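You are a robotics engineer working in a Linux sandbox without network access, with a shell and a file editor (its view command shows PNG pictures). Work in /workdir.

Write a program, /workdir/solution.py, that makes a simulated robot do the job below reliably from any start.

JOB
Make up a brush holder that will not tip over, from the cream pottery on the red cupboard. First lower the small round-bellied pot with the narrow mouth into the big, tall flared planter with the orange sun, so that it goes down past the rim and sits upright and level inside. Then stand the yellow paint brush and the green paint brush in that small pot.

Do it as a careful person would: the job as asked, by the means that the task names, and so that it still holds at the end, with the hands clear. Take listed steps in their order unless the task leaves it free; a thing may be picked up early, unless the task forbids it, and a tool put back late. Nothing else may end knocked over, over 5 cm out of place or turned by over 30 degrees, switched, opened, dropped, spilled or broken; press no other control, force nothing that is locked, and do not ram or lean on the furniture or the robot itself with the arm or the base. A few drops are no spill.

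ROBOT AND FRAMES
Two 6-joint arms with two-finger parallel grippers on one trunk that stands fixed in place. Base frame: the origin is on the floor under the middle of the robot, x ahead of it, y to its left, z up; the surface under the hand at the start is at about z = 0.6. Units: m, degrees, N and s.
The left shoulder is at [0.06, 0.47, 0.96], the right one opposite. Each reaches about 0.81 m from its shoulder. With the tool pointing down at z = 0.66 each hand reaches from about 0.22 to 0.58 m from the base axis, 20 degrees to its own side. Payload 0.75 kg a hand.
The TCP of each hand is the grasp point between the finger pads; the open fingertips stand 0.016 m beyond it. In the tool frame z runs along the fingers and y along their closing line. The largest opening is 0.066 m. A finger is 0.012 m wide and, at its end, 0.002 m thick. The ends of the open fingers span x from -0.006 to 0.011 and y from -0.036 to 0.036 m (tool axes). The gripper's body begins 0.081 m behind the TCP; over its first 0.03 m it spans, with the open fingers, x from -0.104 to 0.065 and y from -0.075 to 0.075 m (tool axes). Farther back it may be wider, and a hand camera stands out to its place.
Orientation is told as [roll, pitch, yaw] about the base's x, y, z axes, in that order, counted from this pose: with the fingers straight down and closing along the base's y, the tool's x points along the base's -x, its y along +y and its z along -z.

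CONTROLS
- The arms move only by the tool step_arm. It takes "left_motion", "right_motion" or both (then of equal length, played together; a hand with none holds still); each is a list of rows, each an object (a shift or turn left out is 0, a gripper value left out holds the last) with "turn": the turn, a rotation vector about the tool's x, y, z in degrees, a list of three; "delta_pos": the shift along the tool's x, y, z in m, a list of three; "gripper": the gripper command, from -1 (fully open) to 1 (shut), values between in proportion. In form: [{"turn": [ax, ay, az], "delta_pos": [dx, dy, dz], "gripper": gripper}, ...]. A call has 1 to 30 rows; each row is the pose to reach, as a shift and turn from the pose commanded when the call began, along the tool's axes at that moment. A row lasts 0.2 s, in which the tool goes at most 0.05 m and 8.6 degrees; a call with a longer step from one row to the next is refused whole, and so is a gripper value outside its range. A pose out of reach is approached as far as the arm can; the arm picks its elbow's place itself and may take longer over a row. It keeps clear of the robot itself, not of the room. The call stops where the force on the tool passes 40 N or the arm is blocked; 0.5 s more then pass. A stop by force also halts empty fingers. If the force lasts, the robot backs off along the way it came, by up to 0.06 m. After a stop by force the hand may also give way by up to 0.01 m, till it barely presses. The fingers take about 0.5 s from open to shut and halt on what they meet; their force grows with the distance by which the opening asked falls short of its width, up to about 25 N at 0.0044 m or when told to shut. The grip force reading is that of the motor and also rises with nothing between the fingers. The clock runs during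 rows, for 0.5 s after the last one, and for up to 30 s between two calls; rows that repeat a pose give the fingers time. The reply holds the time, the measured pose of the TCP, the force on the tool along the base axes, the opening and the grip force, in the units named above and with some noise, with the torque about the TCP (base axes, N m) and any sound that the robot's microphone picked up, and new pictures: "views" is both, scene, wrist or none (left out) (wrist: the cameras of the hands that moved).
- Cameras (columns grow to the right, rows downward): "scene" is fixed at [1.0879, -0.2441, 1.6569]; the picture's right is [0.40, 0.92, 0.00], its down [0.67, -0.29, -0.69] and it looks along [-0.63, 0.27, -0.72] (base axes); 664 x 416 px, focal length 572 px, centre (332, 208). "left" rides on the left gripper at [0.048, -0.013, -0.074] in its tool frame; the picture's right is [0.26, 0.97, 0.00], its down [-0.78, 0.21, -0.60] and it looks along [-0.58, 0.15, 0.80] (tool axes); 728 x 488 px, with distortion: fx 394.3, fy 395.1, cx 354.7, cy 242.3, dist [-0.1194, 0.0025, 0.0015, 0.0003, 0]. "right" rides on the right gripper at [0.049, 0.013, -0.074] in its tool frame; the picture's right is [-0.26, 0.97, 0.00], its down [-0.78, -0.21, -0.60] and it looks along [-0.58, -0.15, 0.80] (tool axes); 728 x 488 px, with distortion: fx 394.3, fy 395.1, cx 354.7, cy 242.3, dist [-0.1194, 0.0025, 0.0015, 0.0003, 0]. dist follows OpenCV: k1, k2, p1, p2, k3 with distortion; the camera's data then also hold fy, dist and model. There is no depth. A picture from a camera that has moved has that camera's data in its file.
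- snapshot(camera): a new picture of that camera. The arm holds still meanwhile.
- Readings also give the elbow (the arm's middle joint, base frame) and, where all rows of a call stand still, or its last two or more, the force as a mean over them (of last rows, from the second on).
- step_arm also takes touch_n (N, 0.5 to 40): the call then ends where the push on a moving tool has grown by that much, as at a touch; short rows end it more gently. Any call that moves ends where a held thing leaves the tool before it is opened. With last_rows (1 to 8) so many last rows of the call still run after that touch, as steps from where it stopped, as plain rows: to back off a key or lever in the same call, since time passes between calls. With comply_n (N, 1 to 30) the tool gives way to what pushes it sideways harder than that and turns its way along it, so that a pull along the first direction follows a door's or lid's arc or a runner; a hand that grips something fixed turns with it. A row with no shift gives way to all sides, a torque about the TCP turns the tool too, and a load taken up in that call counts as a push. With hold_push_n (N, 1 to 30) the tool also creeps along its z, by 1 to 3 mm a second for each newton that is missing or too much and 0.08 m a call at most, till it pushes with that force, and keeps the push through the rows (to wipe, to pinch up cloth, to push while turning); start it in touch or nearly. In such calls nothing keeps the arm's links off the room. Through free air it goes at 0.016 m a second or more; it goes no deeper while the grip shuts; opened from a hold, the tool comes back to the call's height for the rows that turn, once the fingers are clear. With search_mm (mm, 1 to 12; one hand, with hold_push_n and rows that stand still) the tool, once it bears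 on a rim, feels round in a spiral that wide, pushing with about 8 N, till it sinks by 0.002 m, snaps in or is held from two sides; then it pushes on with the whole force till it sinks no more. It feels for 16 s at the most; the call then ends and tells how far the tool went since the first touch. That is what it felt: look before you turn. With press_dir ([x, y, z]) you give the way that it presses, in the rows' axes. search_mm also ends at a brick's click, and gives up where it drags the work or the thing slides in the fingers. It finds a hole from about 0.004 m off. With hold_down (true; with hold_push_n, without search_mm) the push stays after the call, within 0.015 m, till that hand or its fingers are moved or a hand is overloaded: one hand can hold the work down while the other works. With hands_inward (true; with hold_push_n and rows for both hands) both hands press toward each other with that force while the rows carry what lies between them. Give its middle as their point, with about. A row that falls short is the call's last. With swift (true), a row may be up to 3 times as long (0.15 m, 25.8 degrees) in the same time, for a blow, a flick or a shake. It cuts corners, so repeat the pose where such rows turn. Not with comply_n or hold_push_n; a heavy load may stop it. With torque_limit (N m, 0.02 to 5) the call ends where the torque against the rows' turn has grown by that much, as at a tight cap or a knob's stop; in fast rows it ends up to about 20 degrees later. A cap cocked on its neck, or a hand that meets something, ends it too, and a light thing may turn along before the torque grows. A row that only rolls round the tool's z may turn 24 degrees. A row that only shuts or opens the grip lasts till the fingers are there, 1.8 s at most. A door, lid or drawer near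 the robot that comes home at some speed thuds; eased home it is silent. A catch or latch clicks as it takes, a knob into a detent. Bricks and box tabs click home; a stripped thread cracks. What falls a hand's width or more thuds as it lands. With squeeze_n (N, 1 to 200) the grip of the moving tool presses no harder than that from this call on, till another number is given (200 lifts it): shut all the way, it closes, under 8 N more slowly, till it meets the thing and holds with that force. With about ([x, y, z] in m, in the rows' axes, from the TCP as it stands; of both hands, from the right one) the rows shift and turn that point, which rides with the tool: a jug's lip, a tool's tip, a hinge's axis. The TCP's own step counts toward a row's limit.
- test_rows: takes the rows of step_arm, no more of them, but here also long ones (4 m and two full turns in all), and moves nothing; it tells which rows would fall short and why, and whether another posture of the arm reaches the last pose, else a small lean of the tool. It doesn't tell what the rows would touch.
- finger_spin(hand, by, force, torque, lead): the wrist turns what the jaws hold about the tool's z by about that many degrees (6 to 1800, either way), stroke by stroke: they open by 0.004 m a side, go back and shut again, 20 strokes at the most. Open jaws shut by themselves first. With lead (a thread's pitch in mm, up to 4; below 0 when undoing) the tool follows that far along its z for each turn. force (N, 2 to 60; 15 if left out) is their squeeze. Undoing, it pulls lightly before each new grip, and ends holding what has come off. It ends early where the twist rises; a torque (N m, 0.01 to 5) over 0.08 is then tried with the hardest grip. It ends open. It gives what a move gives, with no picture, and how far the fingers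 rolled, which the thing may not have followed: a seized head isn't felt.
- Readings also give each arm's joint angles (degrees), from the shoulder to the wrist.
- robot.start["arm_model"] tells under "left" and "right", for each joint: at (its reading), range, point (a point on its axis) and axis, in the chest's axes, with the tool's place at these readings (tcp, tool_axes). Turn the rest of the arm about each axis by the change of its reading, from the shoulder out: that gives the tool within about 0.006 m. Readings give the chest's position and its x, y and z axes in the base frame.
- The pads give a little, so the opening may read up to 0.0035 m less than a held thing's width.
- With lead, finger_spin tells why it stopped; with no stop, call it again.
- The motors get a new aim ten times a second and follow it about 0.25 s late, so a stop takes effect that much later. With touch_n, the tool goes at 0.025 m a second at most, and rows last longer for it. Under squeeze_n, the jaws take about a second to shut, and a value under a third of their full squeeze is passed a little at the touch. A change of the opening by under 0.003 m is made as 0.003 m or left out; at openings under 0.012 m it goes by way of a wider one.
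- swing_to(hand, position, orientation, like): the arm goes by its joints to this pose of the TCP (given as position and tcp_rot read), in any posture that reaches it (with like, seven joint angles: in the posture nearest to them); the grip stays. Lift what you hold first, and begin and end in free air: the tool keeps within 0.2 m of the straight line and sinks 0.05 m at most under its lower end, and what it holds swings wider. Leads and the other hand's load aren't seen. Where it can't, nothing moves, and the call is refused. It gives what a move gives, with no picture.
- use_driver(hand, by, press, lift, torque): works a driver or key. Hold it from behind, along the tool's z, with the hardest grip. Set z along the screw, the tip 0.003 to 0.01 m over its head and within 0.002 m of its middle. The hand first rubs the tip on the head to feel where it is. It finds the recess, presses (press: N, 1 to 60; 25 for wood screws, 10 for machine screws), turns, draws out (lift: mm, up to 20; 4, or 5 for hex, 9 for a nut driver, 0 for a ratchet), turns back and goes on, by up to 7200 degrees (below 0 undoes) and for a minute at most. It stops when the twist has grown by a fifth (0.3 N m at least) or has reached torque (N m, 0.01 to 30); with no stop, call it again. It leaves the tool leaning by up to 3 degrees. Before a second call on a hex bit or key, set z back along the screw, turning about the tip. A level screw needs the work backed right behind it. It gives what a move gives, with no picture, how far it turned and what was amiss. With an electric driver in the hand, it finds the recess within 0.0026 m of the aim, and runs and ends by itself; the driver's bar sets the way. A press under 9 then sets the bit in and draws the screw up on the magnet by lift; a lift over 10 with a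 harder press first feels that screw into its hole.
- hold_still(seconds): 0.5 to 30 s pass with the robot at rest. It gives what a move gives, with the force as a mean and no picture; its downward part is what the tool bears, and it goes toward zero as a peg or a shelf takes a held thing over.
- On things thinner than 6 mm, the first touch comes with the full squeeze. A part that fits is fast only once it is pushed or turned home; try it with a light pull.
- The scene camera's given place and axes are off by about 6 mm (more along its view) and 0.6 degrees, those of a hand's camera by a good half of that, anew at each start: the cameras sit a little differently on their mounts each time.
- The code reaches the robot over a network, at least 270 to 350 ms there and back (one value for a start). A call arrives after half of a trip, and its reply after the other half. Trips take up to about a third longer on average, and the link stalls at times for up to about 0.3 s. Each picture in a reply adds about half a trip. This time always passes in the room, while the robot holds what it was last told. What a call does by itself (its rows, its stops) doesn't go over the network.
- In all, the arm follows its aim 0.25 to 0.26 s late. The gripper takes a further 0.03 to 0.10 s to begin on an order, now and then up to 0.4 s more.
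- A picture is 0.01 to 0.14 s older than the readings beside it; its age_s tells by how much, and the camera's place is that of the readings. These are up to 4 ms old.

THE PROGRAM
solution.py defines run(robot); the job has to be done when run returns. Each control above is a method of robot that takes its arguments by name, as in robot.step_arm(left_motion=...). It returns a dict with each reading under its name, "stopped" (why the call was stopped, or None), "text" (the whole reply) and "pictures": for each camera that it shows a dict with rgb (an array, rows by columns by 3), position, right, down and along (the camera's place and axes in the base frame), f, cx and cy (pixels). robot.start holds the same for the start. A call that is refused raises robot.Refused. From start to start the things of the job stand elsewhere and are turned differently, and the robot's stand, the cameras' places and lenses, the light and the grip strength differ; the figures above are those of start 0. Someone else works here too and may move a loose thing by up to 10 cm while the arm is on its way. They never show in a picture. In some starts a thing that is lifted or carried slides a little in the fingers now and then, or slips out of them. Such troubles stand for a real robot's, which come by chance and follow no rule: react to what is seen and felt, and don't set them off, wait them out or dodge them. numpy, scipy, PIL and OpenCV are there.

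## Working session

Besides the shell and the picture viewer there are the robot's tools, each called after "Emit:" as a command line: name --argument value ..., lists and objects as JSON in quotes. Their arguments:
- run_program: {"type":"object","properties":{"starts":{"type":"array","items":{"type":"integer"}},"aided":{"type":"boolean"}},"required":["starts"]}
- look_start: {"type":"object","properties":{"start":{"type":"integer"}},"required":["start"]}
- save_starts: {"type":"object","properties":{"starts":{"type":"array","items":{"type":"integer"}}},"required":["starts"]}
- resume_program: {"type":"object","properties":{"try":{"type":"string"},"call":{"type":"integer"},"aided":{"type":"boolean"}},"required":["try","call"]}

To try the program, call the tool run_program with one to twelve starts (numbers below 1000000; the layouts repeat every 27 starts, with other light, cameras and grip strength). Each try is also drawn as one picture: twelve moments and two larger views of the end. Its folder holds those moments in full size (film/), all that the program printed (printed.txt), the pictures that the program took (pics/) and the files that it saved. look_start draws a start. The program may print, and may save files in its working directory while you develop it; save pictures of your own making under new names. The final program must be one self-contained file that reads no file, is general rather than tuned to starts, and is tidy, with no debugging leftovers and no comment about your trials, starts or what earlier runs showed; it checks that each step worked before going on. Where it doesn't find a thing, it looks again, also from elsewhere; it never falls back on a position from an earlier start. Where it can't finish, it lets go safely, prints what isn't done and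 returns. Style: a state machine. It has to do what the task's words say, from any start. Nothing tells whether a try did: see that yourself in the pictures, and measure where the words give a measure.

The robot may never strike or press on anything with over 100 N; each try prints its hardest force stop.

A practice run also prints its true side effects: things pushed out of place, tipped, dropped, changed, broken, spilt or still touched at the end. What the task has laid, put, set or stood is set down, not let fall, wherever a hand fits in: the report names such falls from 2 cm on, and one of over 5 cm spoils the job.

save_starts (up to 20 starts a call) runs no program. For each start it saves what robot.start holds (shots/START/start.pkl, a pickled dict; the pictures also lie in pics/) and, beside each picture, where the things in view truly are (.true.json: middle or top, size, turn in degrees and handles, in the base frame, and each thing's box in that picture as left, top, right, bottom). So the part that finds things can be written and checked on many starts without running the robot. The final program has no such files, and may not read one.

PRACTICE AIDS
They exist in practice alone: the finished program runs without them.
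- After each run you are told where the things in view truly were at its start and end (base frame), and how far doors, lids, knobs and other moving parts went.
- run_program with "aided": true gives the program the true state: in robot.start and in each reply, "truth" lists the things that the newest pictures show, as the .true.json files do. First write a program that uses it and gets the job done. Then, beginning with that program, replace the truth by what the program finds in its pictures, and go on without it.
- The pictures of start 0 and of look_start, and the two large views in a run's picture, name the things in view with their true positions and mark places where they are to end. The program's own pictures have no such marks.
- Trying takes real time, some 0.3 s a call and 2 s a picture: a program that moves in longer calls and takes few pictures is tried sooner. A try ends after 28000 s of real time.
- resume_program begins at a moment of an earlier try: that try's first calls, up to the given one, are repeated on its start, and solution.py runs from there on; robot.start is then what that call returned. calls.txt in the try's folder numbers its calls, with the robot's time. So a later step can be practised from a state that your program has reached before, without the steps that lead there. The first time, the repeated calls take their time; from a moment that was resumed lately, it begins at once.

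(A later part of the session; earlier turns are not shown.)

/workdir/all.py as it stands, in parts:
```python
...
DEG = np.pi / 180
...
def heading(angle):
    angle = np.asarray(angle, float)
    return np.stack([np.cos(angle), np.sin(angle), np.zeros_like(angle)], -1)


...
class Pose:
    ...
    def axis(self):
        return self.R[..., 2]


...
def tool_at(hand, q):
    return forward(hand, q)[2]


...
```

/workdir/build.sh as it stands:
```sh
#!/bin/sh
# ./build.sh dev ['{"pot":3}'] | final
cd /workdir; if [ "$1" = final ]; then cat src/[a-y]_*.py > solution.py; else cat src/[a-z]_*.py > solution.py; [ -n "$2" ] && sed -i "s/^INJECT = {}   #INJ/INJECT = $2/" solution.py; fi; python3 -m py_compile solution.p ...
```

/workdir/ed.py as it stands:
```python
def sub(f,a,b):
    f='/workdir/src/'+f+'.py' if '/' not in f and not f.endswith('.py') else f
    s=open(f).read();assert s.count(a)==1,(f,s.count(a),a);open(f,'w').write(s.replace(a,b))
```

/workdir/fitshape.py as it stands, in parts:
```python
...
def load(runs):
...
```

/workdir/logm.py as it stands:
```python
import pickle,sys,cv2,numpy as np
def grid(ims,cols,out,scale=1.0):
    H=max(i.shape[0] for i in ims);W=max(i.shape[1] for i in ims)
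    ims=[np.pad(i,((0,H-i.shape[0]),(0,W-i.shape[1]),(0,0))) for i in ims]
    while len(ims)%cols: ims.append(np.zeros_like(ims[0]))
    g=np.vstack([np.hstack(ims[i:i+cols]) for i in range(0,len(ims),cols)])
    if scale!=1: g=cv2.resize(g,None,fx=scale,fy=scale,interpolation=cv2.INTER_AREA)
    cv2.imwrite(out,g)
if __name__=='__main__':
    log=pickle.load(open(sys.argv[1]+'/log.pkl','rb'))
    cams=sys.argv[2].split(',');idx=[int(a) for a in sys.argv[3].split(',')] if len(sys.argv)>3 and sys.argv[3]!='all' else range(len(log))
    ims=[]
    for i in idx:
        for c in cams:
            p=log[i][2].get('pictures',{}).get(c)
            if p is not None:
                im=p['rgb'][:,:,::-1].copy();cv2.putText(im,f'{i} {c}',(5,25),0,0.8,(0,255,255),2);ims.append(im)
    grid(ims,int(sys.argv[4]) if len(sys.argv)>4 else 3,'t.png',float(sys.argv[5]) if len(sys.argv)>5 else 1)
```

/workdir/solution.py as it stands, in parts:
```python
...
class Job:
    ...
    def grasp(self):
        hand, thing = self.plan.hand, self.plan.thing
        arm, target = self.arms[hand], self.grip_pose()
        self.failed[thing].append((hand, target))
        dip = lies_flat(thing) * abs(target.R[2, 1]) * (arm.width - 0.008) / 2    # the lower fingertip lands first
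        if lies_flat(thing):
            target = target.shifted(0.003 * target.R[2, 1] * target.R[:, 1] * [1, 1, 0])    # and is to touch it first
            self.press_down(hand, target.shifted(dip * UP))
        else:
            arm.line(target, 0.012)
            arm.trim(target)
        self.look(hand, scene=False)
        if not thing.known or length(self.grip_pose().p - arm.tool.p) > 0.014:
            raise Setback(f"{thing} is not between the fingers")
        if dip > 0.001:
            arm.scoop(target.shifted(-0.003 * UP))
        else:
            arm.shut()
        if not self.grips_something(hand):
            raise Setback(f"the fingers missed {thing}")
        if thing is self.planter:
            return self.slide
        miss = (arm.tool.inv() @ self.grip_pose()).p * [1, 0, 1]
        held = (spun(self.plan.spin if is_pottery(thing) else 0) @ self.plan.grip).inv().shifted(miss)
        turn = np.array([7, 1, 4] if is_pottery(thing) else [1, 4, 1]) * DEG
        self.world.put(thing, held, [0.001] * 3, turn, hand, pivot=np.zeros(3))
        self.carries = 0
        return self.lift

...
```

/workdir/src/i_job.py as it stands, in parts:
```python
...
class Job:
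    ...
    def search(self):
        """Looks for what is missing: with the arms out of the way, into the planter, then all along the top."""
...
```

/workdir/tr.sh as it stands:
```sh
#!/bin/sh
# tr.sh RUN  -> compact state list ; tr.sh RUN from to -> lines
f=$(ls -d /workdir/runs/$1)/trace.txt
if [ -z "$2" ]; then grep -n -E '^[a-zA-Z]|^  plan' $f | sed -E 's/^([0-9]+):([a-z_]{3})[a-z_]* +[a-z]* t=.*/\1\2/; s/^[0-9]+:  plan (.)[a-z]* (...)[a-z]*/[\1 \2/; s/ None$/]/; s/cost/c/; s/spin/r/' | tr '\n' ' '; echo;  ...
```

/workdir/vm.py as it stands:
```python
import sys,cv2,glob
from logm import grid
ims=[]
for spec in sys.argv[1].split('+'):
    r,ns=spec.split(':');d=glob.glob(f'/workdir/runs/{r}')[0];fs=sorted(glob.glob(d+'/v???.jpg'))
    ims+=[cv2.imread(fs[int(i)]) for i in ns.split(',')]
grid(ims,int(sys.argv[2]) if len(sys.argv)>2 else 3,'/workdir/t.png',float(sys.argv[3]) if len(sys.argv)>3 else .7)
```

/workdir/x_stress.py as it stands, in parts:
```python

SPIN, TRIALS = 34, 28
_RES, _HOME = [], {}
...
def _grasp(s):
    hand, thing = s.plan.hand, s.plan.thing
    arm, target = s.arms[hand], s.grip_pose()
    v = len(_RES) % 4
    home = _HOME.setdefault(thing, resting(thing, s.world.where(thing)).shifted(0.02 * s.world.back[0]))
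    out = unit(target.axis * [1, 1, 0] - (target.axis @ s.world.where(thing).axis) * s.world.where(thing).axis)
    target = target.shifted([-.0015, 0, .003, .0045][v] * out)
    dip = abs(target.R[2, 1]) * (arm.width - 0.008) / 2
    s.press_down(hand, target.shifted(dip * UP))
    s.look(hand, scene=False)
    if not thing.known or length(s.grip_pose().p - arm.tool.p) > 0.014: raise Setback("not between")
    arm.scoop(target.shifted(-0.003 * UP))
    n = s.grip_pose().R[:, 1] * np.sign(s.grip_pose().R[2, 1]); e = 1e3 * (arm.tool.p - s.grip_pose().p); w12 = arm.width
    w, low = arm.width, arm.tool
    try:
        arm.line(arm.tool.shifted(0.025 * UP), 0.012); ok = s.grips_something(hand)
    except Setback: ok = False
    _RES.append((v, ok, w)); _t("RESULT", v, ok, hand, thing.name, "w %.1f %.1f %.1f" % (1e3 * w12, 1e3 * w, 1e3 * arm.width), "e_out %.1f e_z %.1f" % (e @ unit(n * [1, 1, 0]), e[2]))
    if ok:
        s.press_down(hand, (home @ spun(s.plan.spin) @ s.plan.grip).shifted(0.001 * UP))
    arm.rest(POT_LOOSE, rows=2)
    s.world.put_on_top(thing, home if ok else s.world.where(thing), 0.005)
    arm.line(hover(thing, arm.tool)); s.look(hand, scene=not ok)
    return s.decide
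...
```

Emit:
run_program --starts '[3,13,40,57]'

```text
start 3: the program ran to its end; ended at 761 s after 408 calls; force stops 0; side effects: none; picture: runs/039_start3/film.png
truly, at the start (base frame, m): sun pinch pot middle [0.409, -0.231, 0.641], turned -104.0 degrees; sun planter top [0.464, -0.052, 0.607], turned -67.0 degrees; paint brush middle [0.237, -0.264, 0.604], turned -96.0 degrees; paint brush middle [0.518, -0.356, 0.604], turned 90.0 degrees; sun bowl middle [0.379, -0.406, 0.636], turned -110.0 degrees; key bunch middle [0.295, 0.036, 0.61], turned -70.0 degrees; sun planter middle [0.464, -0.052, 0.657], turned -67.0 degrees; envelope pack middle [0.628, -0.078, 1.024], turned -90.0 degrees; rota sheet middle [0.283, 0.037, 0.601], its own corners [[0.249, 0.165, 0.601], [0.152, 0.038, 0.6], [0.318, -0.09, 0.605], [0.415, 0.037, 0.6]], 100% lying open; doodled cup middle [0.32, -0.56, 0.635], turned -98.0 degrees; saucer middle [0.665, -0.259, 1.03], turned -98.0 degrees; cream bud vase middle [0.665, -0.259, 1.078], turned -98.0 degrees; striped mug middle [0.66, 0.09, 1.051], turned -90.0 degrees; voucher stand middle [0.711, -0.073, 1.105], turned -90.0 degrees
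truly, at the end (base frame, m): sun pinch pot middle [0.409, -0.231, 0.641], turned -104.0 degrees; sun planter top [0.464, -0.052, 0.607], turned -67.0 degrees; paint brush middle [0.25, -0.263, 0.604], turned -97.0 degrees; sun cup top [0.409, -0.231, 0.607], turned -104.0 degrees; paint brush middle [0.518, -0.356, 0.604], turned 90.0 degrees; sun bowl middle [0.379, -0.406, 0.636], turned -110.0 degrees; doodled cup middle [0.32, -0.56, 0.635], turned -98.0 degrees; sun planter middle [0.464, -0.052, 0.657], turned -67.0 degrees; key bunch middle [0.295, 0.036, 0.61], turned -70.0 degrees; rota sheet middle [0.283, 0.037, 0.601], its own corners [[0.249, 0.165, 0.601], [0.152, 0.038, 0.6], [0.318, -0.09, 0.605], [0.415, 0.037, 0.6]], 100% lying open
Setback: the right arm stopped in row 3 (right hand): the held thing left the tool; the commanded pose is now the measured one
Setback: the right arm stopped in row 3 (right hand): the held thing left the tool; the commanded pose is now the measured one
0 FAIL0.0 FAIL0.0 FAIL0.0 FAIL0.0 FAIL0.0 FAIL0.0 FAIL0.0
1 +8.8 FAIL7.9 +8.5 +7.6 +7.4 +8.6 FAIL0.0
2 +8.8 +8.6 +8.5 +8.6 +8.6 +8.8 +8.8
3 +8.8 +8.5 +8.8 +6.8 +8.8 +8.6 +8.8

start 13: the program ran to its end; ended at 797 s after 413 calls; force stops 0; side effects: none; picture: runs/039_start13/film.png
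truly, at the start (base frame, m): sun pinch pot middle [0.413, 0.121, 0.641], turned -53.0 degrees; sun planter top [0.309, 0.332, 0.607], turned -132.0 degrees; paint brush middle [0.278, -0.012, 0.604], turned -40.0 degrees; sun cup top [0.413, 0.121, 0.607], turned -53.0 degrees; paint brush middle [0.515, 0.227, 0.604], turned 150.0 degrees; envelope pack middle [0.464, 0.424, 1.024], turned -45.0 degrees; striped mug middle [0.368, 0.565, 1.051], turned -45.0 degrees; voucher stand middle [0.519, 0.487, 1.105], turned -45.0 degrees; sun planter middle [0.309, 0.332, 0.657], turned -132.0 degrees; saucer middle [0.618, 0.322, 1.03], turned -53.0 degrees; cream bud vase middle [0.618, 0.322, 1.078], turned -53.0 degrees; glazed vase middle [0.255, 0.679, 1.086], turned 88.0 degrees; sun bowl middle [0.52, 0.017, 0.636], turned -65.0 degrees; key bunch middle [0.148, 0.269, 0.61], turned -25.0 degrees; rota sheet middle [0.139, 0.262, 0.601], its own corners [[0.024, 0.328, 0.601], [0.045, 0.169, 0.6], [0.253, 0.197, 0.605], [0.232, 0.355, 0.6]], 100% lying open; doodled cup middle [0.587, -0.134, 0.635], turned -53.0 degrees
truly, at the end (base frame, m): sun pinch pot middle [0.413, 0.121, 0.641], turned -53.0 degrees; sun planter top [0.309, 0.332, 0.607], turned -132.0 degrees; paint brush middle [0.286, -0.008, 0.604], turned -40.0 degrees; paint brush middle [0.515, 0.227, 0.604], turned 150.0 degrees; sun bowl middle [0.52, 0.017, 0.636], turned -65.0 degrees; doodled cup middle [0.587, -0.134, 0.635], turned -53.0 degrees; key bunch middle [0.148, 0.269, 0.61], turned -25.0 degrees; rota sheet middle [0.139, 0.262, 0.601], its own corners [[0.024, 0.328, 0.601], [0.045, 0.169, 0.6], [0.253, 0.197, 0.605], [0.232, 0.355, 0.6]], 100% lying open; sun planter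 middle [0.309, 0.332, 0.657], turned -132.0 degrees; red cupboard right door middle [0.347, -0.09, 0.342], turned to 0.0 degrees (shut 0.0, open 110.0)
truly, parts that move: red cupboard right door turns from 0 (shut) to 110 (open) degrees: 0 at the start, 0 to 0 on the way, 0 at the end
Setback: the left arm stopped in row 3 (left hand): the held thing left the tool; the commanded pose is now the measured one
0 +7.8 FAIL0.0 FAIL0.0 FAIL0.0 +7.8 +8.1 +8.4
1 +8.1 +7.8 +7.6 +8.1 +8.1 +7.8 +7.8
2 +8.1 +8.1 +8.1 +7.0 +8.1 +7.8 +9.0
3 +8.1 +8.1 +7.6 +8.1 +7.8 +8.7 +7.0

start 40: the program ran to its end; ended at 764 s after 400 calls; force stops 0; side effects: none; picture: runs/039_start40/film.png
truly, at the start (base frame, m): sun pinch pot middle [0.413, 0.121, 0.641], turned -53.0 degrees; sun planter top [0.309, 0.332, 0.607], turned -132.0 degrees; paint brush middle [0.278, -0.012, 0.604], turned -40.0 degrees; sun cup top [0.413, 0.121, 0.607], turned -53.0 degrees; paint brush middle [0.515, 0.227, 0.604], turned 150.0 degrees; envelope pack middle [0.464, 0.424, 1.024], turned -45.0 degrees; striped mug middle [0.368, 0.565, 1.051], turned -45.0 degrees; voucher stand middle [0.519, 0.487, 1.105], turned -45.0 degrees; saucer middle [0.618, 0.322, 1.03], turned -53.0 degrees; cream bud vase middle [0.618, 0.322, 1.078], turned -53.0 degrees; sun planter middle [0.309, 0.332, 0.657], turned -132.0 degrees; candle holder middle [0.7, 0.24, 1.039], turned -45.0 degrees; sun bowl middle [0.52, 0.017, 0.636], turned -65.0 degrees; key bunch middle [0.148, 0.269, 0.61], turned -25.0 degrees; rota sheet middle [0.139, 0.262, 0.601], its own corners [[0.024, 0.328, 0.601], [0.045, 0.169, 0.6], [0.253, 0.197, 0.605], [0.232, 0.355, 0.6]], 100% lying open
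truly, at the end (base frame, m): sun pinch pot middle [0.418, 0.118, 0.641], turned -52.0 degrees; paint brush middle [0.331, 0.032, 0.604], turned -20.0 degrees; sun cup top [0.418, 0.118, 0.607], turned -52.0 degrees; paint brush middle [0.515, 0.227, 0.604], turned 150.0 degrees; sun bowl middle [0.52, 0.017, 0.636], turned -65.0 degrees; key bunch middle [0.148, 0.269, 0.61], turned -25.0 degrees; sun planter middle [0.309, 0.332, 0.657], turned -132.0 degrees; rota sheet middle [0.139, 0.262, 0.601], its own corners [[0.024, 0.328, 0.601], [0.045, 0.169, 0.6], [0.253, 0.197, 0.605], [0.232, 0.355, 0.6]], 100% lying open; doodled cup middle [0.587, -0.134, 0.635], turned -53.0 degrees; red cupboard right door middle [0.347, -0.09, 0.342], turned to 0.0 degrees (shut 0.0, open 110.0)
truly, parts that move: red cupboard right door turns from 0 (shut) to 110 (open) degrees: 0 at the start, 0 to 0 on the way, 0 at the end
0 +8.5 FAIL0.0 FAIL0.0 +8.5 +8.5 FAIL0.0 FAIL8.7
1 +8.3 +8.3 +7.8 +8.2 +8.3 +8.8 FAIL8.3
2 +8.3 +8.3 +8.2 +8.2 FAIL8.3 FAIL8.7 FAIL8.3
3 +8.5 +8.2 +8.3 +9.0 +8.7 +8.7 FAIL8.3

start 57: the program ran to its end; ended at 262 s after 89 calls; force stops 0; side effects: none; picture: runs/039_start57/film.png
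truly, at the start (base frame, m): sun pinch pot middle [0.409, -0.231, 0.641], turned -104.0 degrees; sun planter top [0.464, -0.052, 0.607], turned -67.0 degrees; paint brush middle [0.237, -0.264, 0.604], turned -96.0 degrees; paint brush middle [0.518, -0.356, 0.604], turned 90.0 degrees; sun bowl middle [0.379, -0.406, 0.636], turned -110.0 degrees; card holder middle [0.661, -0.493, 1.072], turned -90.0 degrees; doodled cup middle [0.32, -0.56, 0.635], turned -98.0 degrees; candle holder middle [0.665, -0.375, 1.039], turned -90.0 degrees; sun planter middle [0.464, -0.052, 0.657], turned -67.0 degrees; key bunch middle [0.295, 0.036, 0.61], turned -70.0 degrees; rota sheet middle [0.283, 0.037, 0.601], its own corners [[0.249, 0.165, 0.601], [0.152, 0.038, 0.6], [0.318, -0.09, 0.605], [0.415, 0.037, 0.6]], 100% lying open; envelope pack middle [0.628, -0.078, 1.024], turned -90.0 degrees; candle middle [0.665, -0.375, 1.135], turned -90.0 degrees; saucer middle [0.665, -0.259, 1.03], turned -98.0 degrees; cream bud vase middle [0.665, -0.259, 1.078], turned -98.0 degrees; striped mug middle [0.66, 0.09, 1.051], turned -90.0 degrees
truly, at the end (base frame, m): sun pinch pot middle [0.409, -0.231, 0.641], turned -104.0 degrees; sun planter top [0.464, -0.052, 0.607], turned -67.0 degrees; paint brush middle [0.237, -0.264, 0.604], turned -96.0 degrees; paint brush middle [0.518, -0.356, 0.604], turned 90.0 degrees; terracotta cup middle [0.625, -0.608, 1.054], turned -98.0 degrees; card pack middle [0.662, -0.493, 1.059], turned -90.0 degrees; card holder middle [0.661, -0.493, 1.072], turned -90.0 degrees; candle middle [0.665, -0.375, 1.135], turned -90.0 degrees; candle holder middle [0.665, -0.375, 1.039], turned -90.0 degrees; cream bud vase middle [0.665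, -0.259, 1.078], turned -98.0 degrees; saucer middle [0.665, -0.259, 1.03], turned -98.0 degrees
```

```bash
cd /workdir; grep -n -E "RESULT" runs/039_start40/trace.txt | tail -11; n=$(grep -n RESULT runs/039_start40/trace.txt | tail -6 | head -1 | cut -d: -f1); ./tr.sh 039_start40 $((n-10)) $((n+26)) 170; for s in 3 13; do grep RESULT runs/039_start$s/trace.txt | awk '{v=$2; e[v]=e[v] " " $11 ($3=="True"?"":"F")} END {for (v in e) print v, e[v]}'; done
```

```text
267:RESULT 1 True left yellow w 8.3 8.3 7.0 e_out 1.3 e_z 0.9
283:RESULT 2 False left yellow w 8.3 8.3 0.0 e_out 5.4 e_z 0.5
296:RESULT 3 True left yellow w 8.7 8.7 7.3 e_out 5.5 e_z 1.7
312:RESULT 0 False left yellow w 0.0 0.0 0.0 e_out -2.5 e_z -2.7
325:RESULT 1 True left yellow w 8.8 8.8 7.3 e_out 1.7 e_z 0.7
340:RESULT 2 False left yellow w 8.7 8.7 0.0 e_out 4.7 e_z 0.7
353:RESULT 3 True left yellow w 8.7 8.7 7.1 e_out 6.2 e_z 1.1
367:RESULT 0 False left yellow w 8.7 8.7 0.0 e_out 0.7 e_z 1.5
380:RESULT 1 False left yellow w 8.3 8.3 0.0 e_out 2.3 e_z 1.1
393:RESULT 2 False left yellow w 8.3 8.3 0.0 e_out 5.9 e_z 1.3
406:RESULT 3 False left yellow w 8.3 8.3 0.0 e_out 6.2 e_z 1.4
 v100 l pot[419,133,600] pla[313,341,600] yel[338,81,604]t90y-27 gre[518,240,604]t90y151 pot11/85 yel13/16
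approach yellow t=621 w 18.4 66.0
 c322 l err [1. -0. -0.6] 0.2deg q [-43 50 15 -75 33 52] F [-7. 9. 8.4] w32.5 
 v101 s pot[419,133,600] pla[313,341,600] yel[338,80,604]t90y-28 gre[518,240,604]t90y151 pot48/82 pla26/49 yel14/18 gre18/18
 v102 l pot[419,133,600] pla[313,341,600] yel[338,80,604]t90y-28 gre[518,240,604]t90y151 pot9/66 yel16/16
 c324 l err [0.5 -0.1 0.6] 0.3deg q [-44 56 11 -80 32 57] F [-6. 8.1 10. ] w32.5 
 c325 l err [0.5 0.2 2.7] 0.3deg q [-44 58 10 -81 32 59] F [-10.8 13.5 19.3] w32.1 
 v103 l pot[419,133,600] pla[313,341,600] yel[338,80,604]t90y-28 gre[518,240,604]t90y151 pot4/22 yel16/16
 c327 l err [-0.2 0.1 3.8] 0.6deg q [-44 59 10 -82 33 60] F [-12. 18.4 24.7] w11.7 
 c331 l err [-0.1 -0.8 -6.8] 0.4deg q [-44 56 11 -81 33 59] F [1.7 -1.3 3.5] w0.0 
RESULT 2 False left yellow w 8.7 8.7 0.0 e_out 4.7 e_z 0.7
 c333 l err [0.8 -0.9 -0.3] 0.4deg q [-44 47 16 -74 34 50] F [8.8 -8.4 -13. ] w18.0 
 v104 s pot[419,133,600] pla[313,341,600] yel[337,70,604]t90y-27 gre[518,240,604]t90y151 pot47/82 pla27/49 yel18/18 gre18/18
 v105 l pot[419,133,600] pla[313,341,600] yel[337,70,604]t90y-27 gre[518,240,604]t90y151 pot1/92 yel11/16
approach yellow t=644 w 18.0 66.0
 c335 l err [1.2 -0.7 -0.1] 0.1deg q [-47 48 22 -108 28 80] F [4.4 -2.2 2.2] w32.0 
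 v106 s pot[419,133,600] pla[313,341,600] yel[337,70,604]t90y-27 gre[518,240,604]t90y151 pot48/82 pla31/49 yel15/18 gre18/18
 v107 l pot[419,133,600] pla[313,341,600] yel[338,70,604]t90y-27 gre[518,240,604]t90y151 pot12/86 yel16/16
 c337 l err [0.9 0.2 -0.7] 0.4deg q [-48 55 17 -114 28 86] F [-5.6 6.6 10.2] w32.0 
 c338 l err [1. -0.4 2.7] 0.5deg q [-48 57 16 -116 29 89] F [-6.2 9.9 17.1] w31.8 
 v108 l pot[420,133,600] pla[313,341,600] yel[338,70,604]t90y-27 gre[518,240,604]t90y151 pot4/32 yel16/16
 c340 l err [1.3 -1.1 4.2] 0.8deg q [-48 58 16 -117 29 90] F [-8.1 12.1 20.9] w11.6 
 c343 l err [-0. 0.6 -0.8] 0.1deg q [-48 54 18 -114 29 87] F [6. -6.1 -14.6] w7.1 
RESULT 3 True left yellow w 8.7 8.7 7.1 e_out 6.2 e_z 1.1
 c344 l err [-1.2 -0.6 -0.3] 0.5deg q [-45 56 19 -113 30 90] F [3.2 -5.2 1.8] w7.1 
 c345 l err [1.6 -2.8 5.2] 0.6deg q [-44 58 18 -114 31 90] F [-9.5 10.8 19.3] w7.1 
 c347 l err [0.5 0.4 -0.2] 0.5deg q [-44 48 23 -108 29 82] F [6.2 -7.6 -13.4] w18.2 
 v109 l pot[420,133,600] pla[313,341,600] yel[339,80,604]t90y-26 gre[518,240,604]t90y151 pot18/110 yel10/14
approach yellow t=670 w 18.2 66.0
 c349 l err [-0.8 0.9 -0.5] 0.6deg q [-44 49 15 -75 33 52] F [-9.5 7.1 8.7] w32.1 
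 v110 s pot[420,133,600] pla[313,341,600] yel[339,79,604]t90y-27 gre[518,240,604]t90y151 pot51/82 pla27/49 yel15/18 gre18/18
 v111 l pot[420,133,600] pla[313,341,600] yel[339,79,604]t90y-27 gre[518,240,604]t90y151 pot10/66 yel17/17
 c351 l err [-0. -1.1 0.4] 0.3deg q [-44 56 11 -80 32 57] F [-8.3 7.5 10.1] w32.1 
 c352 l err [0.1 -0.6 2.9] 0.5deg q [-43 58 10 -82 33 59] F [-9.2 10.9 18.2] w32.0 
 v112 l pot[420,133,600] pla[313,341,600] yel[340,79,604]t90y-27 gre[518,240,604]t90y151 pot4/24 yel16/16
 c354 l err [0.5 -1.5 4.4] 0.8deg q [-43 59 10 -83 33 62] F [-9.9 12.1 21.2] w11.7 
 c358 l err [0.2 0.2 -6.2] 0.4deg q [-43 56 11 -82 33 59] F [2.8 -2.1 3.3] w0.0 
0  -1.8F -2.4F -4.4F -4.6F -5.9F -4.4F -5.9F
1  -0.2 -1.5F -1.8 -0.1 -0.5 -0.6 -5.5F
2  0.2 1.6 1.5 1.8 -0.3 1.6 3.5
3  1.9 2.4 3.7 3.4 2.8 2.9 3.0
0  0.8 -3.8F -1.6F -3.5F -0.6 -0.8 -0.3
1  0.8 1.3 0.0 -0.2 1.1 1.0 1.5
2  4.4 3.9 4.3 4.4 5.2 5.6 4.3
3  6.3 5.1 6.0 6.2 5.8 6.2 6.8
```

```bash
cd /workdir; python3 vm.py 039_start40 102,103,107,108 2 0.8; grep -E "^  v.* l " runs/039_start40/trace.txt | sed -E 's/.*(yel[^ ]*) (gre[^ ]*).*/\1/' | awk 'NR%3==0' | tr '\n' ' '
```

```text
yel? yel[338,80,604]t90y-27 yel[340,79,604]t90y-27 yel[341,79,604]t90y-27 yel[338,81,604]t90y-27 yel[340,76,604]t90y-27 yel[339,80,604]t90y-28 yel[341,80,604]t90y-28 yel[340,79,604]t90y-28 yel[342,75,604]t90y-27 yel[339,80,604]t90y-27 yel[341,81,604]t90y-28 yel[341,80,604]t90y-28 yel[340,78,604]t90y-28 yel[341,79,604]t90y-28 yel[340,80,604]t90y-27 yel[341,80,604]t90y-28 yel[338,79,604]t90y-28 yel[339,78,604]t90y-28 yel[326,56,604]t90y-30 yel[339,81,604]t90y-27 yel[342,74,604]t90y-27 yel[338,81,604]t90y-27 yel[337,70,604]t90y-27 yel[339,80,604]t90y-26 yel[339,73,604]t90y-28 yel[339,66,604]t90y-26 yel[339,55,604]t90y-23 yel[339,45,604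]t90y-20 Traceback (most recent call last):
  File "/workdir/vm.py", line 5, in <module>
    r,ns=spec.split(':');d=glob.glob(f'/workdir/runs/{r}')[0];fs=sorted(glob.glob(d+'/v???.jpg'))
    ^^^^
ValueError: not enough values to unpack (expected 2, got 1)
```

View /workdir/t.png

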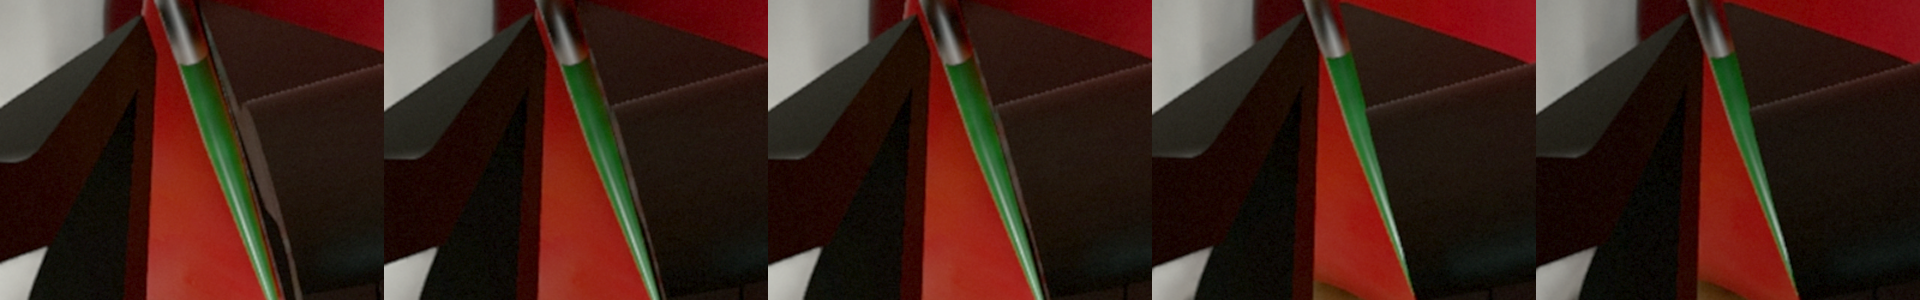

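```bash
cd /workdir; python3 vm.py 039_start40:102,103,107,108 2 0.8
```

```text
(no output)
```

View /workdir/t.png

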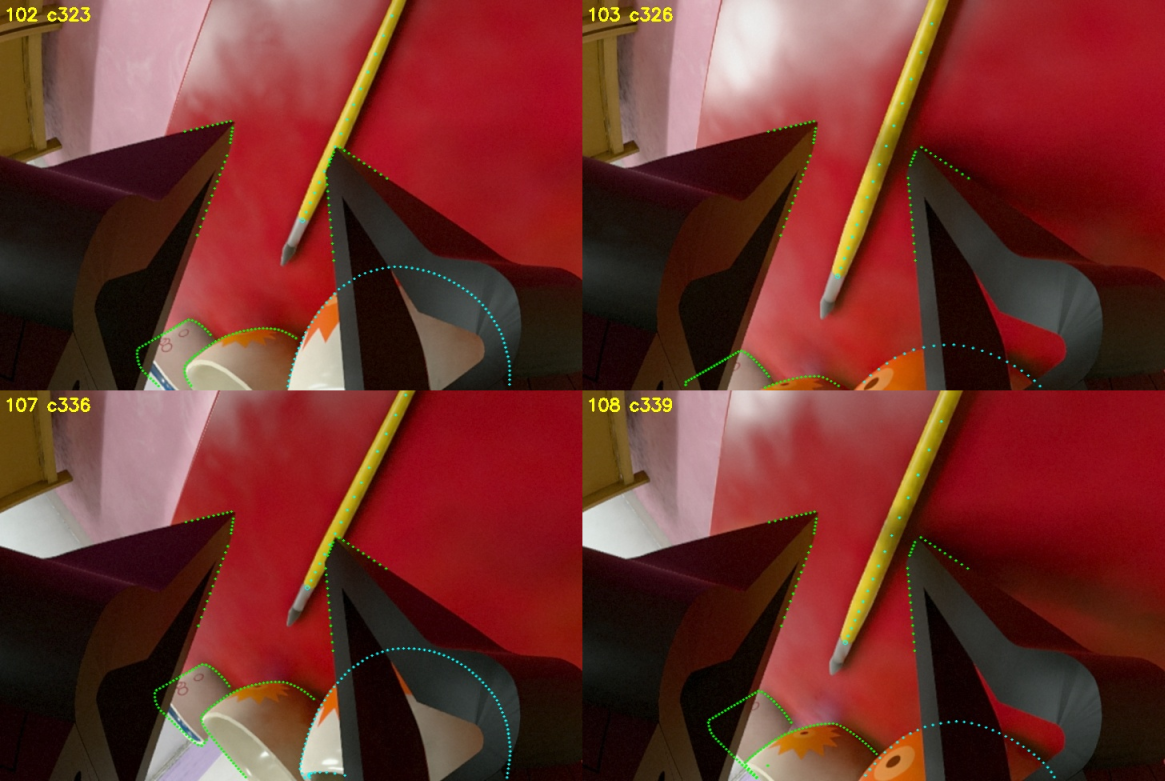

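```bash
cd /workdir; cat > t_pitch.py <<'EOF'
from lib import *
import re,collections
tab=collections.defaultdict(list)
for r in sorted(glob.glob('runs/03[789]_*')):
    L=open(r+'/trace.txt').read().split('\n');q=None;yaw=None
    for l in L:
        m=re.search(r'yel\[(\d+),(-?\d+),\d+\]t90y(-?\d+)',l)
        if m: yaw=float(m[3])*DEG;c=np.array([float(m[1]),float(m[2]),604])/1e3
        m=re.search(r'q \[([^\]]*)\]',l)
        if m: ql=q;q=np.array(m[1].split(),float)*DEG
        if l.startswith('RESULT'):
            w=l.split();T=tool_at(w[3],ql);a=heading(yaw)
            pitch=np.degrees(np.arcsin(T.axis@a))*np.sign(T.R[:,0]@a)
            if w[4]=='yellow' and float(w[10])>0: tab[r[5:8]+'/'+r.split('start')[1],int(np.round((pitch-5)/10)*10+5)].append('+' if w[2]=='True' else 'F')
for k in sorted(tab): print(k,''.join(tab[k]))
EOF
python3 t_pitch.py
```

```text
('037/0', -15) +++
('037/13', -15) ++
('037/3', -5) +++
('038/13', -15) ++F+++++++++++++++++++++++++
('038/3', -15) +++++++++++F+++
('038/3', -5) +
('038/40', -15) +++++++++++++++++++++++
('039/13', -15) +++++++++++++++++
('039/13', 5) +++
('039/3', -5) +++++++++++++
('039/40', -15) ++FFF
('039/40', -5) +++++++++++++F+FF
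('039/40', 5) +
```

```bash
cd /workdir; python3 - <<'EOF'
from ed import sub
sub('i_job','0.003 * target.R[2, 1] * target.R[:, 1] * [1, 1, 0])    # and is to touch it first','0.0045 * target.R[2, 1] * target.R[:, 1] * [1, 1, 0])   # and is to touch it first')
s=open('x_stress.py').read()
s=s.replace("[-.0015, 0, .003, .0045][v]","[-.0012, 0.0003, .0018, .0048][v]").replace("SPIN, TRIALS = 34, 28","SPIN, TRIALS = 27, 24")
open('x_stress.py','w').write(s)
EOF
./build.sh dev; cat x_stress.py >> solution.py
```

```text
2542 solution.py
```

Emit:
run_program --starts '[3,40,5,0]'

```text
start 3: the program ran to its end; ended at 666 s after 367 calls; force stops 2, the hardest at 49 N; side effects: none; picture: runs/040_start3/film.png
truly, at the start (base frame, m): sun pinch pot middle [0.409, -0.231, 0.641], turned -104.0 degrees; sun planter top [0.464, -0.052, 0.607], turned -67.0 degrees; paint brush middle [0.237, -0.264, 0.604], turned -96.0 degrees; paint brush middle [0.518, -0.356, 0.604], turned 90.0 degrees; sun bowl middle [0.379, -0.406, 0.636], turned -110.0 degrees; key bunch middle [0.295, 0.036, 0.61], turned -70.0 degrees; sun planter middle [0.464, -0.052, 0.657], turned -67.0 degrees; envelope pack middle [0.628, -0.078, 1.024], turned -90.0 degrees; rota sheet middle [0.283, 0.037, 0.601], its own corners [[0.249, 0.165, 0.601], [0.152, 0.038, 0.6], [0.318, -0.09, 0.605], [0.415, 0.037, 0.6]], 100% lying open; doodled cup middle [0.32, -0.56, 0.635], turned -98.0 degrees; saucer middle [0.665, -0.259, 1.03], turned -98.0 degrees; cream bud vase middle [0.665, -0.259, 1.078], turned -98.0 degrees; striped mug middle [0.66, 0.09, 1.051], turned -90.0 degrees; voucher stand middle [0.711, -0.073, 1.105], turned -90.0 degrees
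truly, at the end (base frame, m): sun pinch pot middle [0.409, -0.231, 0.641], turned -104.0 degrees; sun planter top [0.464, -0.052, 0.607], turned -67.0 degrees; paint brush middle [0.254, -0.266, 0.604], turned -97.0 degrees; paint brush middle [0.518, -0.356, 0.604], turned 90.0 degrees; sun bowl middle [0.379, -0.406, 0.636], turned -110.0 degrees; doodled cup middle [0.32, -0.56, 0.635], turned -98.0 degrees; sun planter middle [0.464, -0.052, 0.657], turned -67.0 degrees; key bunch middle [0.295, 0.036, 0.61], turned -70.0 degrees; rota sheet middle [0.283, 0.037, 0.601], its own corners [[0.249, 0.165, 0.601], [0.152, 0.038, 0.6], [0.318, -0.09, 0.605], [0.415, 0.037, 0.6]], 100% lying open
Setback: the right arm stopped in row 2 (right hand): the force on the tool passed its limit at 49 N (the readings are from after the stop); the commanded pose is now the measured one
Setback: the right arm stopped in row 2 (right hand): the force on the tool passed its limit at 48 N (the readings are from after the stop); the commanded pose is now the measured one
0 +7.4 +7.7 +8.8 +7.7 FAIL0.0 +6.8
1 +8.8 +8.8 +7.2 +8.8 +7.4 +6.8
2 +7.2 +8.8 +8.8 +7.7 +7.4 +7.4
3 +8.8 +8.6 +8.8 +8.8 +6.8 +6.8

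start 40: the program ran to its end; ended at 678 s after 357 calls; force stops 0; side effects: none; picture: runs/040_start40/film.png
truly, at the start (base frame, m): sun pinch pot middle [0.413, 0.121, 0.641], turned -53.0 degrees; sun planter top [0.309, 0.332, 0.607], turned -132.0 degrees; paint brush middle [0.278, -0.012, 0.604], turned -40.0 degrees; sun cup top [0.413, 0.121, 0.607], turned -53.0 degrees; paint brush middle [0.515, 0.227, 0.604], turned 150.0 degrees; envelope pack middle [0.464, 0.424, 1.024], turned -45.0 degrees; striped mug middle [0.368, 0.565, 1.051], turned -45.0 degrees; voucher stand middle [0.519, 0.487, 1.105], turned -45.0 degrees; saucer middle [0.618, 0.322, 1.03], turned -53.0 degrees; cream bud vase middle [0.618, 0.322, 1.078], turned -53.0 degrees; sun planter middle [0.309, 0.332, 0.657], turned -132.0 degrees; candle holder middle [0.7, 0.24, 1.039], turned -45.0 degrees; sun bowl middle [0.52, 0.017, 0.636], turned -65.0 degrees; key bunch middle [0.148, 0.269, 0.61], turned -25.0 degrees; rota sheet middle [0.139, 0.262, 0.601], its own corners [[0.024, 0.328, 0.601], [0.045, 0.169, 0.6], [0.253, 0.197, 0.605], [0.232, 0.355, 0.6]], 100% lying open
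truly, at the end (base frame, m): sun pinch pot middle [0.413, 0.121, 0.641], turned -53.0 degrees; sun planter top [0.309, 0.332, 0.607], turned -132.0 degrees; paint brush middle [0.287, -0.002, 0.604], turned -40.0 degrees; sun cup top [0.413, 0.121, 0.607], turned -53.0 degrees; paint brush middle [0.515, 0.227, 0.604], turned 150.0 degrees; sun bowl middle [0.52, 0.017, 0.636], turned -65.0 degrees; doodled cup middle [0.587, -0.134, 0.635], turned -53.0 degrees; key bunch middle [0.148, 0.269, 0.61], turned -25.0 degrees; rota sheet middle [0.139, 0.262, 0.601], its own corners [[0.024, 0.328, 0.601], [0.045, 0.169, 0.6], [0.253, 0.197, 0.605], [0.232, 0.355, 0.6]], 100% lying open; sun planter middle [0.309, 0.332, 0.657], turned -132.0 degrees; red cupboard right door middle [0.347, -0.09, 0.342], turned to 0.0 degrees (shut 0.0, open 110.0)
truly, parts that move: red cupboard right door turns from 0 (shut) to 110 (open) degrees: 0 at the start, 0 to 0 on the way, 0 at the end
0 +7.0 +7.0 +7.0 +7.5 +8.5 +7.3
1 +7.0 +7.3 +7.0 +7.0 +8.3 +7.1
2 +8.2 +8.3 +7.0 +7.0 +7.0 +7.0
3 +7.0 +7.0 +7.0 +7.1 +7.0 +7.1

start 5: the program ran to its end; ended at 222 s after 77 calls; force stops 0; side effects: none; picture: runs/040_start5/film.png
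truly, at the start (base frame, m): sun pinch pot middle [0.351, -0.194, 0.641], turned -168.0 degrees; sun planter top [0.465, 0.008, 0.607], turned -169.0 degrees; paint brush middle [0.265, -0.209, 0.604], turned -98.0 degrees; sun cup top [0.351, -0.194, 0.607], turned -168.0 degrees; paint brush middle [0.503, -0.306, 0.604], turned 99.0 degrees; key bunch middle [0.295, 0.086, 0.61], turned -70.0 degrees; sun planter middle [0.465, 0.008, 0.657], turned -169.0 degrees; sun bowl middle [0.379, -0.356, 0.636], turned -110.0 degrees; rota sheet middle [0.283, 0.087, 0.601], its own corners [[0.249, 0.215, 0.601], [0.152, 0.088, 0.6], [0.318, -0.04, 0.605], [0.415, 0.087, 0.6]], 100% lying open; doodled cup middle [0.32, -0.51, 0.635], turned -98.0 degrees; candle holder middle [0.665, -0.325, 1.039], turned -90.0 degrees; envelope pack middle [0.628, -0.028, 1.024], turned -90.0 degrees; saucer middle [0.665, -0.209, 1.03], turned -98.0 degrees; cream bud vase middle [0.665, -0.209, 1.078], turned -98.0 degrees
truly, at the end (base frame, m): sun pinch pot middle [0.351, -0.194, 0.641], turned -168.0 degrees; sun planter top [0.465, 0.008, 0.607], turned -169.0 degrees; paint brush middle [0.265, -0.209, 0.604], turned -98.0 degrees; paint brush middle [0.503, -0.306, 0.604], turned 99.0 degrees; sun bowl middle [0.379, -0.356, 0.636], turned -110.0 degrees; doodled cup middle [0.32, -0.51, 0.635], turned -98.0 degrees; candle holder middle [0.665, -0.325, 1.039], turned -90.0 degrees; card pack middle [0.662, -0.443, 1.059], turned -90.0 degrees; card holder middle [0.661, -0.443, 1.072], turned -90.0 degrees; candle middle [0.665, -0.325, 1.135], turned -90.0 degrees; saucer middle [0.665, -0.209, 1.03], turned -98.0 degrees; cream bud vase middle [0.665, -0.209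, 1.078], turned -98.0 degrees

start 0: the program ran to its end; ended at 668 s after 354 calls; force stops 0; side effects: none; picture: runs/040_start0/film.png
truly, at the start (base frame, m): sun pinch pot middle [0.449, 0.085, 0.641], turned -53.0 degrees; sun planter top [0.351, 0.182, 0.607], turned -136.0 degrees; paint brush middle [0.277, -0.013, 0.604], turned -36.0 degrees; paint brush middle [0.54, 0.215, 0.604], turned -57.0 degrees; envelope pack middle [0.499, 0.389, 1.024], turned -45.0 degrees; striped mug middle [0.403, 0.53, 1.051], turned -45.0 degrees; voucher stand middle [0.554, 0.451, 1.105], turned -45.0 degrees; saucer middle [0.654, 0.287, 1.03], turned -53.0 degrees; cream bud vase middle [0.654, 0.287, 1.078], turned -53.0 degrees; glazed vase middle [0.29, 0.643, 1.086], turned 88.0 degrees; sun planter middle [0.351, 0.182, 0.657], turned -136.0 degrees; candle holder middle [0.736, 0.205, 1.039], turned -45.0 degrees; candle middle [0.736, 0.205, 1.135], turned -45.0 degrees; key bunch middle [0.183, 0.234, 0.61], turned -25.0 degrees; sun bowl middle [0.555, -0.019, 0.636], turned -65.0 degrees; rota sheet middle [0.174, 0.227, 0.601], its own corners [[0.06, 0.292, 0.601], [0.08, 0.134, 0.6], [0.289, 0.161, 0.605], [0.267, 0.32, 0.6]], 100% lying open
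truly, at the end (base frame, m): sun pinch pot middle [0.449, 0.085, 0.641], turned -53.0 degrees; paint brush middle [0.291, -0.002, 0.604], turned -36.0 degrees; paint brush middle [0.54, 0.215, 0.604], turned -57.0 degrees; sun planter middle [0.351, 0.182, 0.657], turned -137.0 degrees; sun bowl middle [0.555, -0.019, 0.636], turned -65.0 degrees; key bunch middle [0.183, 0.234, 0.61], turned -25.0 degrees; rota sheet middle [0.174, 0.227, 0.601], its own corners [[0.06, 0.292, 0.601], [0.08, 0.134, 0.6], [0.289, 0.161, 0.605], [0.267, 0.32, 0.6]], 100% lying open; doodled cup middle [0.623, -0.169, 0.635], turned -53.0 degrees; red cupboard right door middle [0.382, -0.125, 0.342], turned to 0.0 degrees (shut 0.0, open 110.0)
truly, parts that move: red cupboard right door turns from 0 (shut) to 110 (open) degrees: 0 at the start, 0 to 0 on the way, 0 at the end
Setback: the left arm stopped in row 2 (left hand): the held thing left the tool; the commanded pose is now the measured one
0 FAIL0.0 +8.3 +7.6 FAIL0.0 +6.8 FAIL0.0
1 FAIL0.0 +6.8 +7.2 +8.3 +6.8 +6.8
2 +8.6 +8.6 +7.2 +7.6 +6.8 +7.6
3 FAIL0.0 +6.8 +7.2 +7.2 +7.6 +7.2
```

```bash
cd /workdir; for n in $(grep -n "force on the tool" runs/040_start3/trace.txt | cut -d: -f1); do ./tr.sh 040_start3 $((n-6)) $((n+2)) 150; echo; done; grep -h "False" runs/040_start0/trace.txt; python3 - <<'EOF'
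import pickle,numpy as np
L=pickle.load(open('/workdir/runs/040_start3/log.pkl','rb'))
for i,(n,k,o) in enumerate(L):
    if o.get('stopped') and 'force' in o['stopped']:
        for j in range(i-3,i+2):
            n,k,o=L[j];print(j,n,{a:b for a,b in k.items() if 'motion' not in a and a not in('like','position','orientation')},len(k.get('right_motion',[])),o['right_position'],o['right_contact_force'],o['right_grip_width'],o['right_grip_force'])
EOF
```

```text
RESULT 0 False left yellow w 0.0 0.0 0.0 e_out -1.6 e_z 4.1
RESULT 1 False left yellow w 0.0 0.0 0.0 e_out -1.1 e_z 1.0
RESULT 3 False left yellow w 0.0 0.0 0.0 e_out 4.2 e_z 3.9
RESULT 0 False left yellow w 0.0 0.0 0.0 e_out -0.8 e_z -0.0
RESULT 0 False left yellow w 0.0 0.0 0.0 e_out -1.5 e_z 4.0
13 step_arm {'views': 'wrist'} 1 [0.2437, -0.2959, 0.623] [-5.9, -5.2, 19.6] 0.0308 0.0
14 step_arm {} 10 [0.2466, -0.2946, 0.6195] [-5.1, -5.1, 27.2] 0.0133 4.6
15 step_arm {'squeeze_n': 7} 6 [0.2471, -0.2932, 0.6192] [-2.4, -4.0, 27.3] 0.0139 5.6
16 step_arm {'squeeze_n': 200} 3 [0.2445, -0.2926, 0.6208] [4.6, 1.1, 3.0] 0.0074 1.7
17 swing_to {'hand': 'right'} 0 [0.2444, -0.2926, 0.6209] [1.9, -0.4, 6.6] 0.0074 1.3
25 step_arm {'views': 'wrist'} 1 [0.2425, -0.2944, 0.6229] [-9.5, -7.9, 27.0] 0.0304 0.1
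26 step_arm {} 9 [0.2441, -0.2931, 0.6192] [-4.4, -6.0, 27.9] 0.0133 4.2
27 step_arm {'squeeze_n': 7} 6 [0.2448, -0.292, 0.619] [-3.0, -4.7, 27.0] 0.0137 5.2
28 step_arm {'squeeze_n': 200} 3 [0.243, -0.2914, 0.6205] [2.4, 0.7, 2.7] 0.0085 1.1
29 swing_to {'hand': 'right'} 0 [0.2429, -0.2914, 0.6205] [1.7, 0.9, 5.8] 0.0085 1.0
```

```bash
cd /workdir; ./build.sh dev; rm -rf runs/03[789]_*/pics runs/040_*/pics; df -h . | tail -1
```

```text
2542 solution.py
/dev/vda        252G   14G   68G  17% /
```

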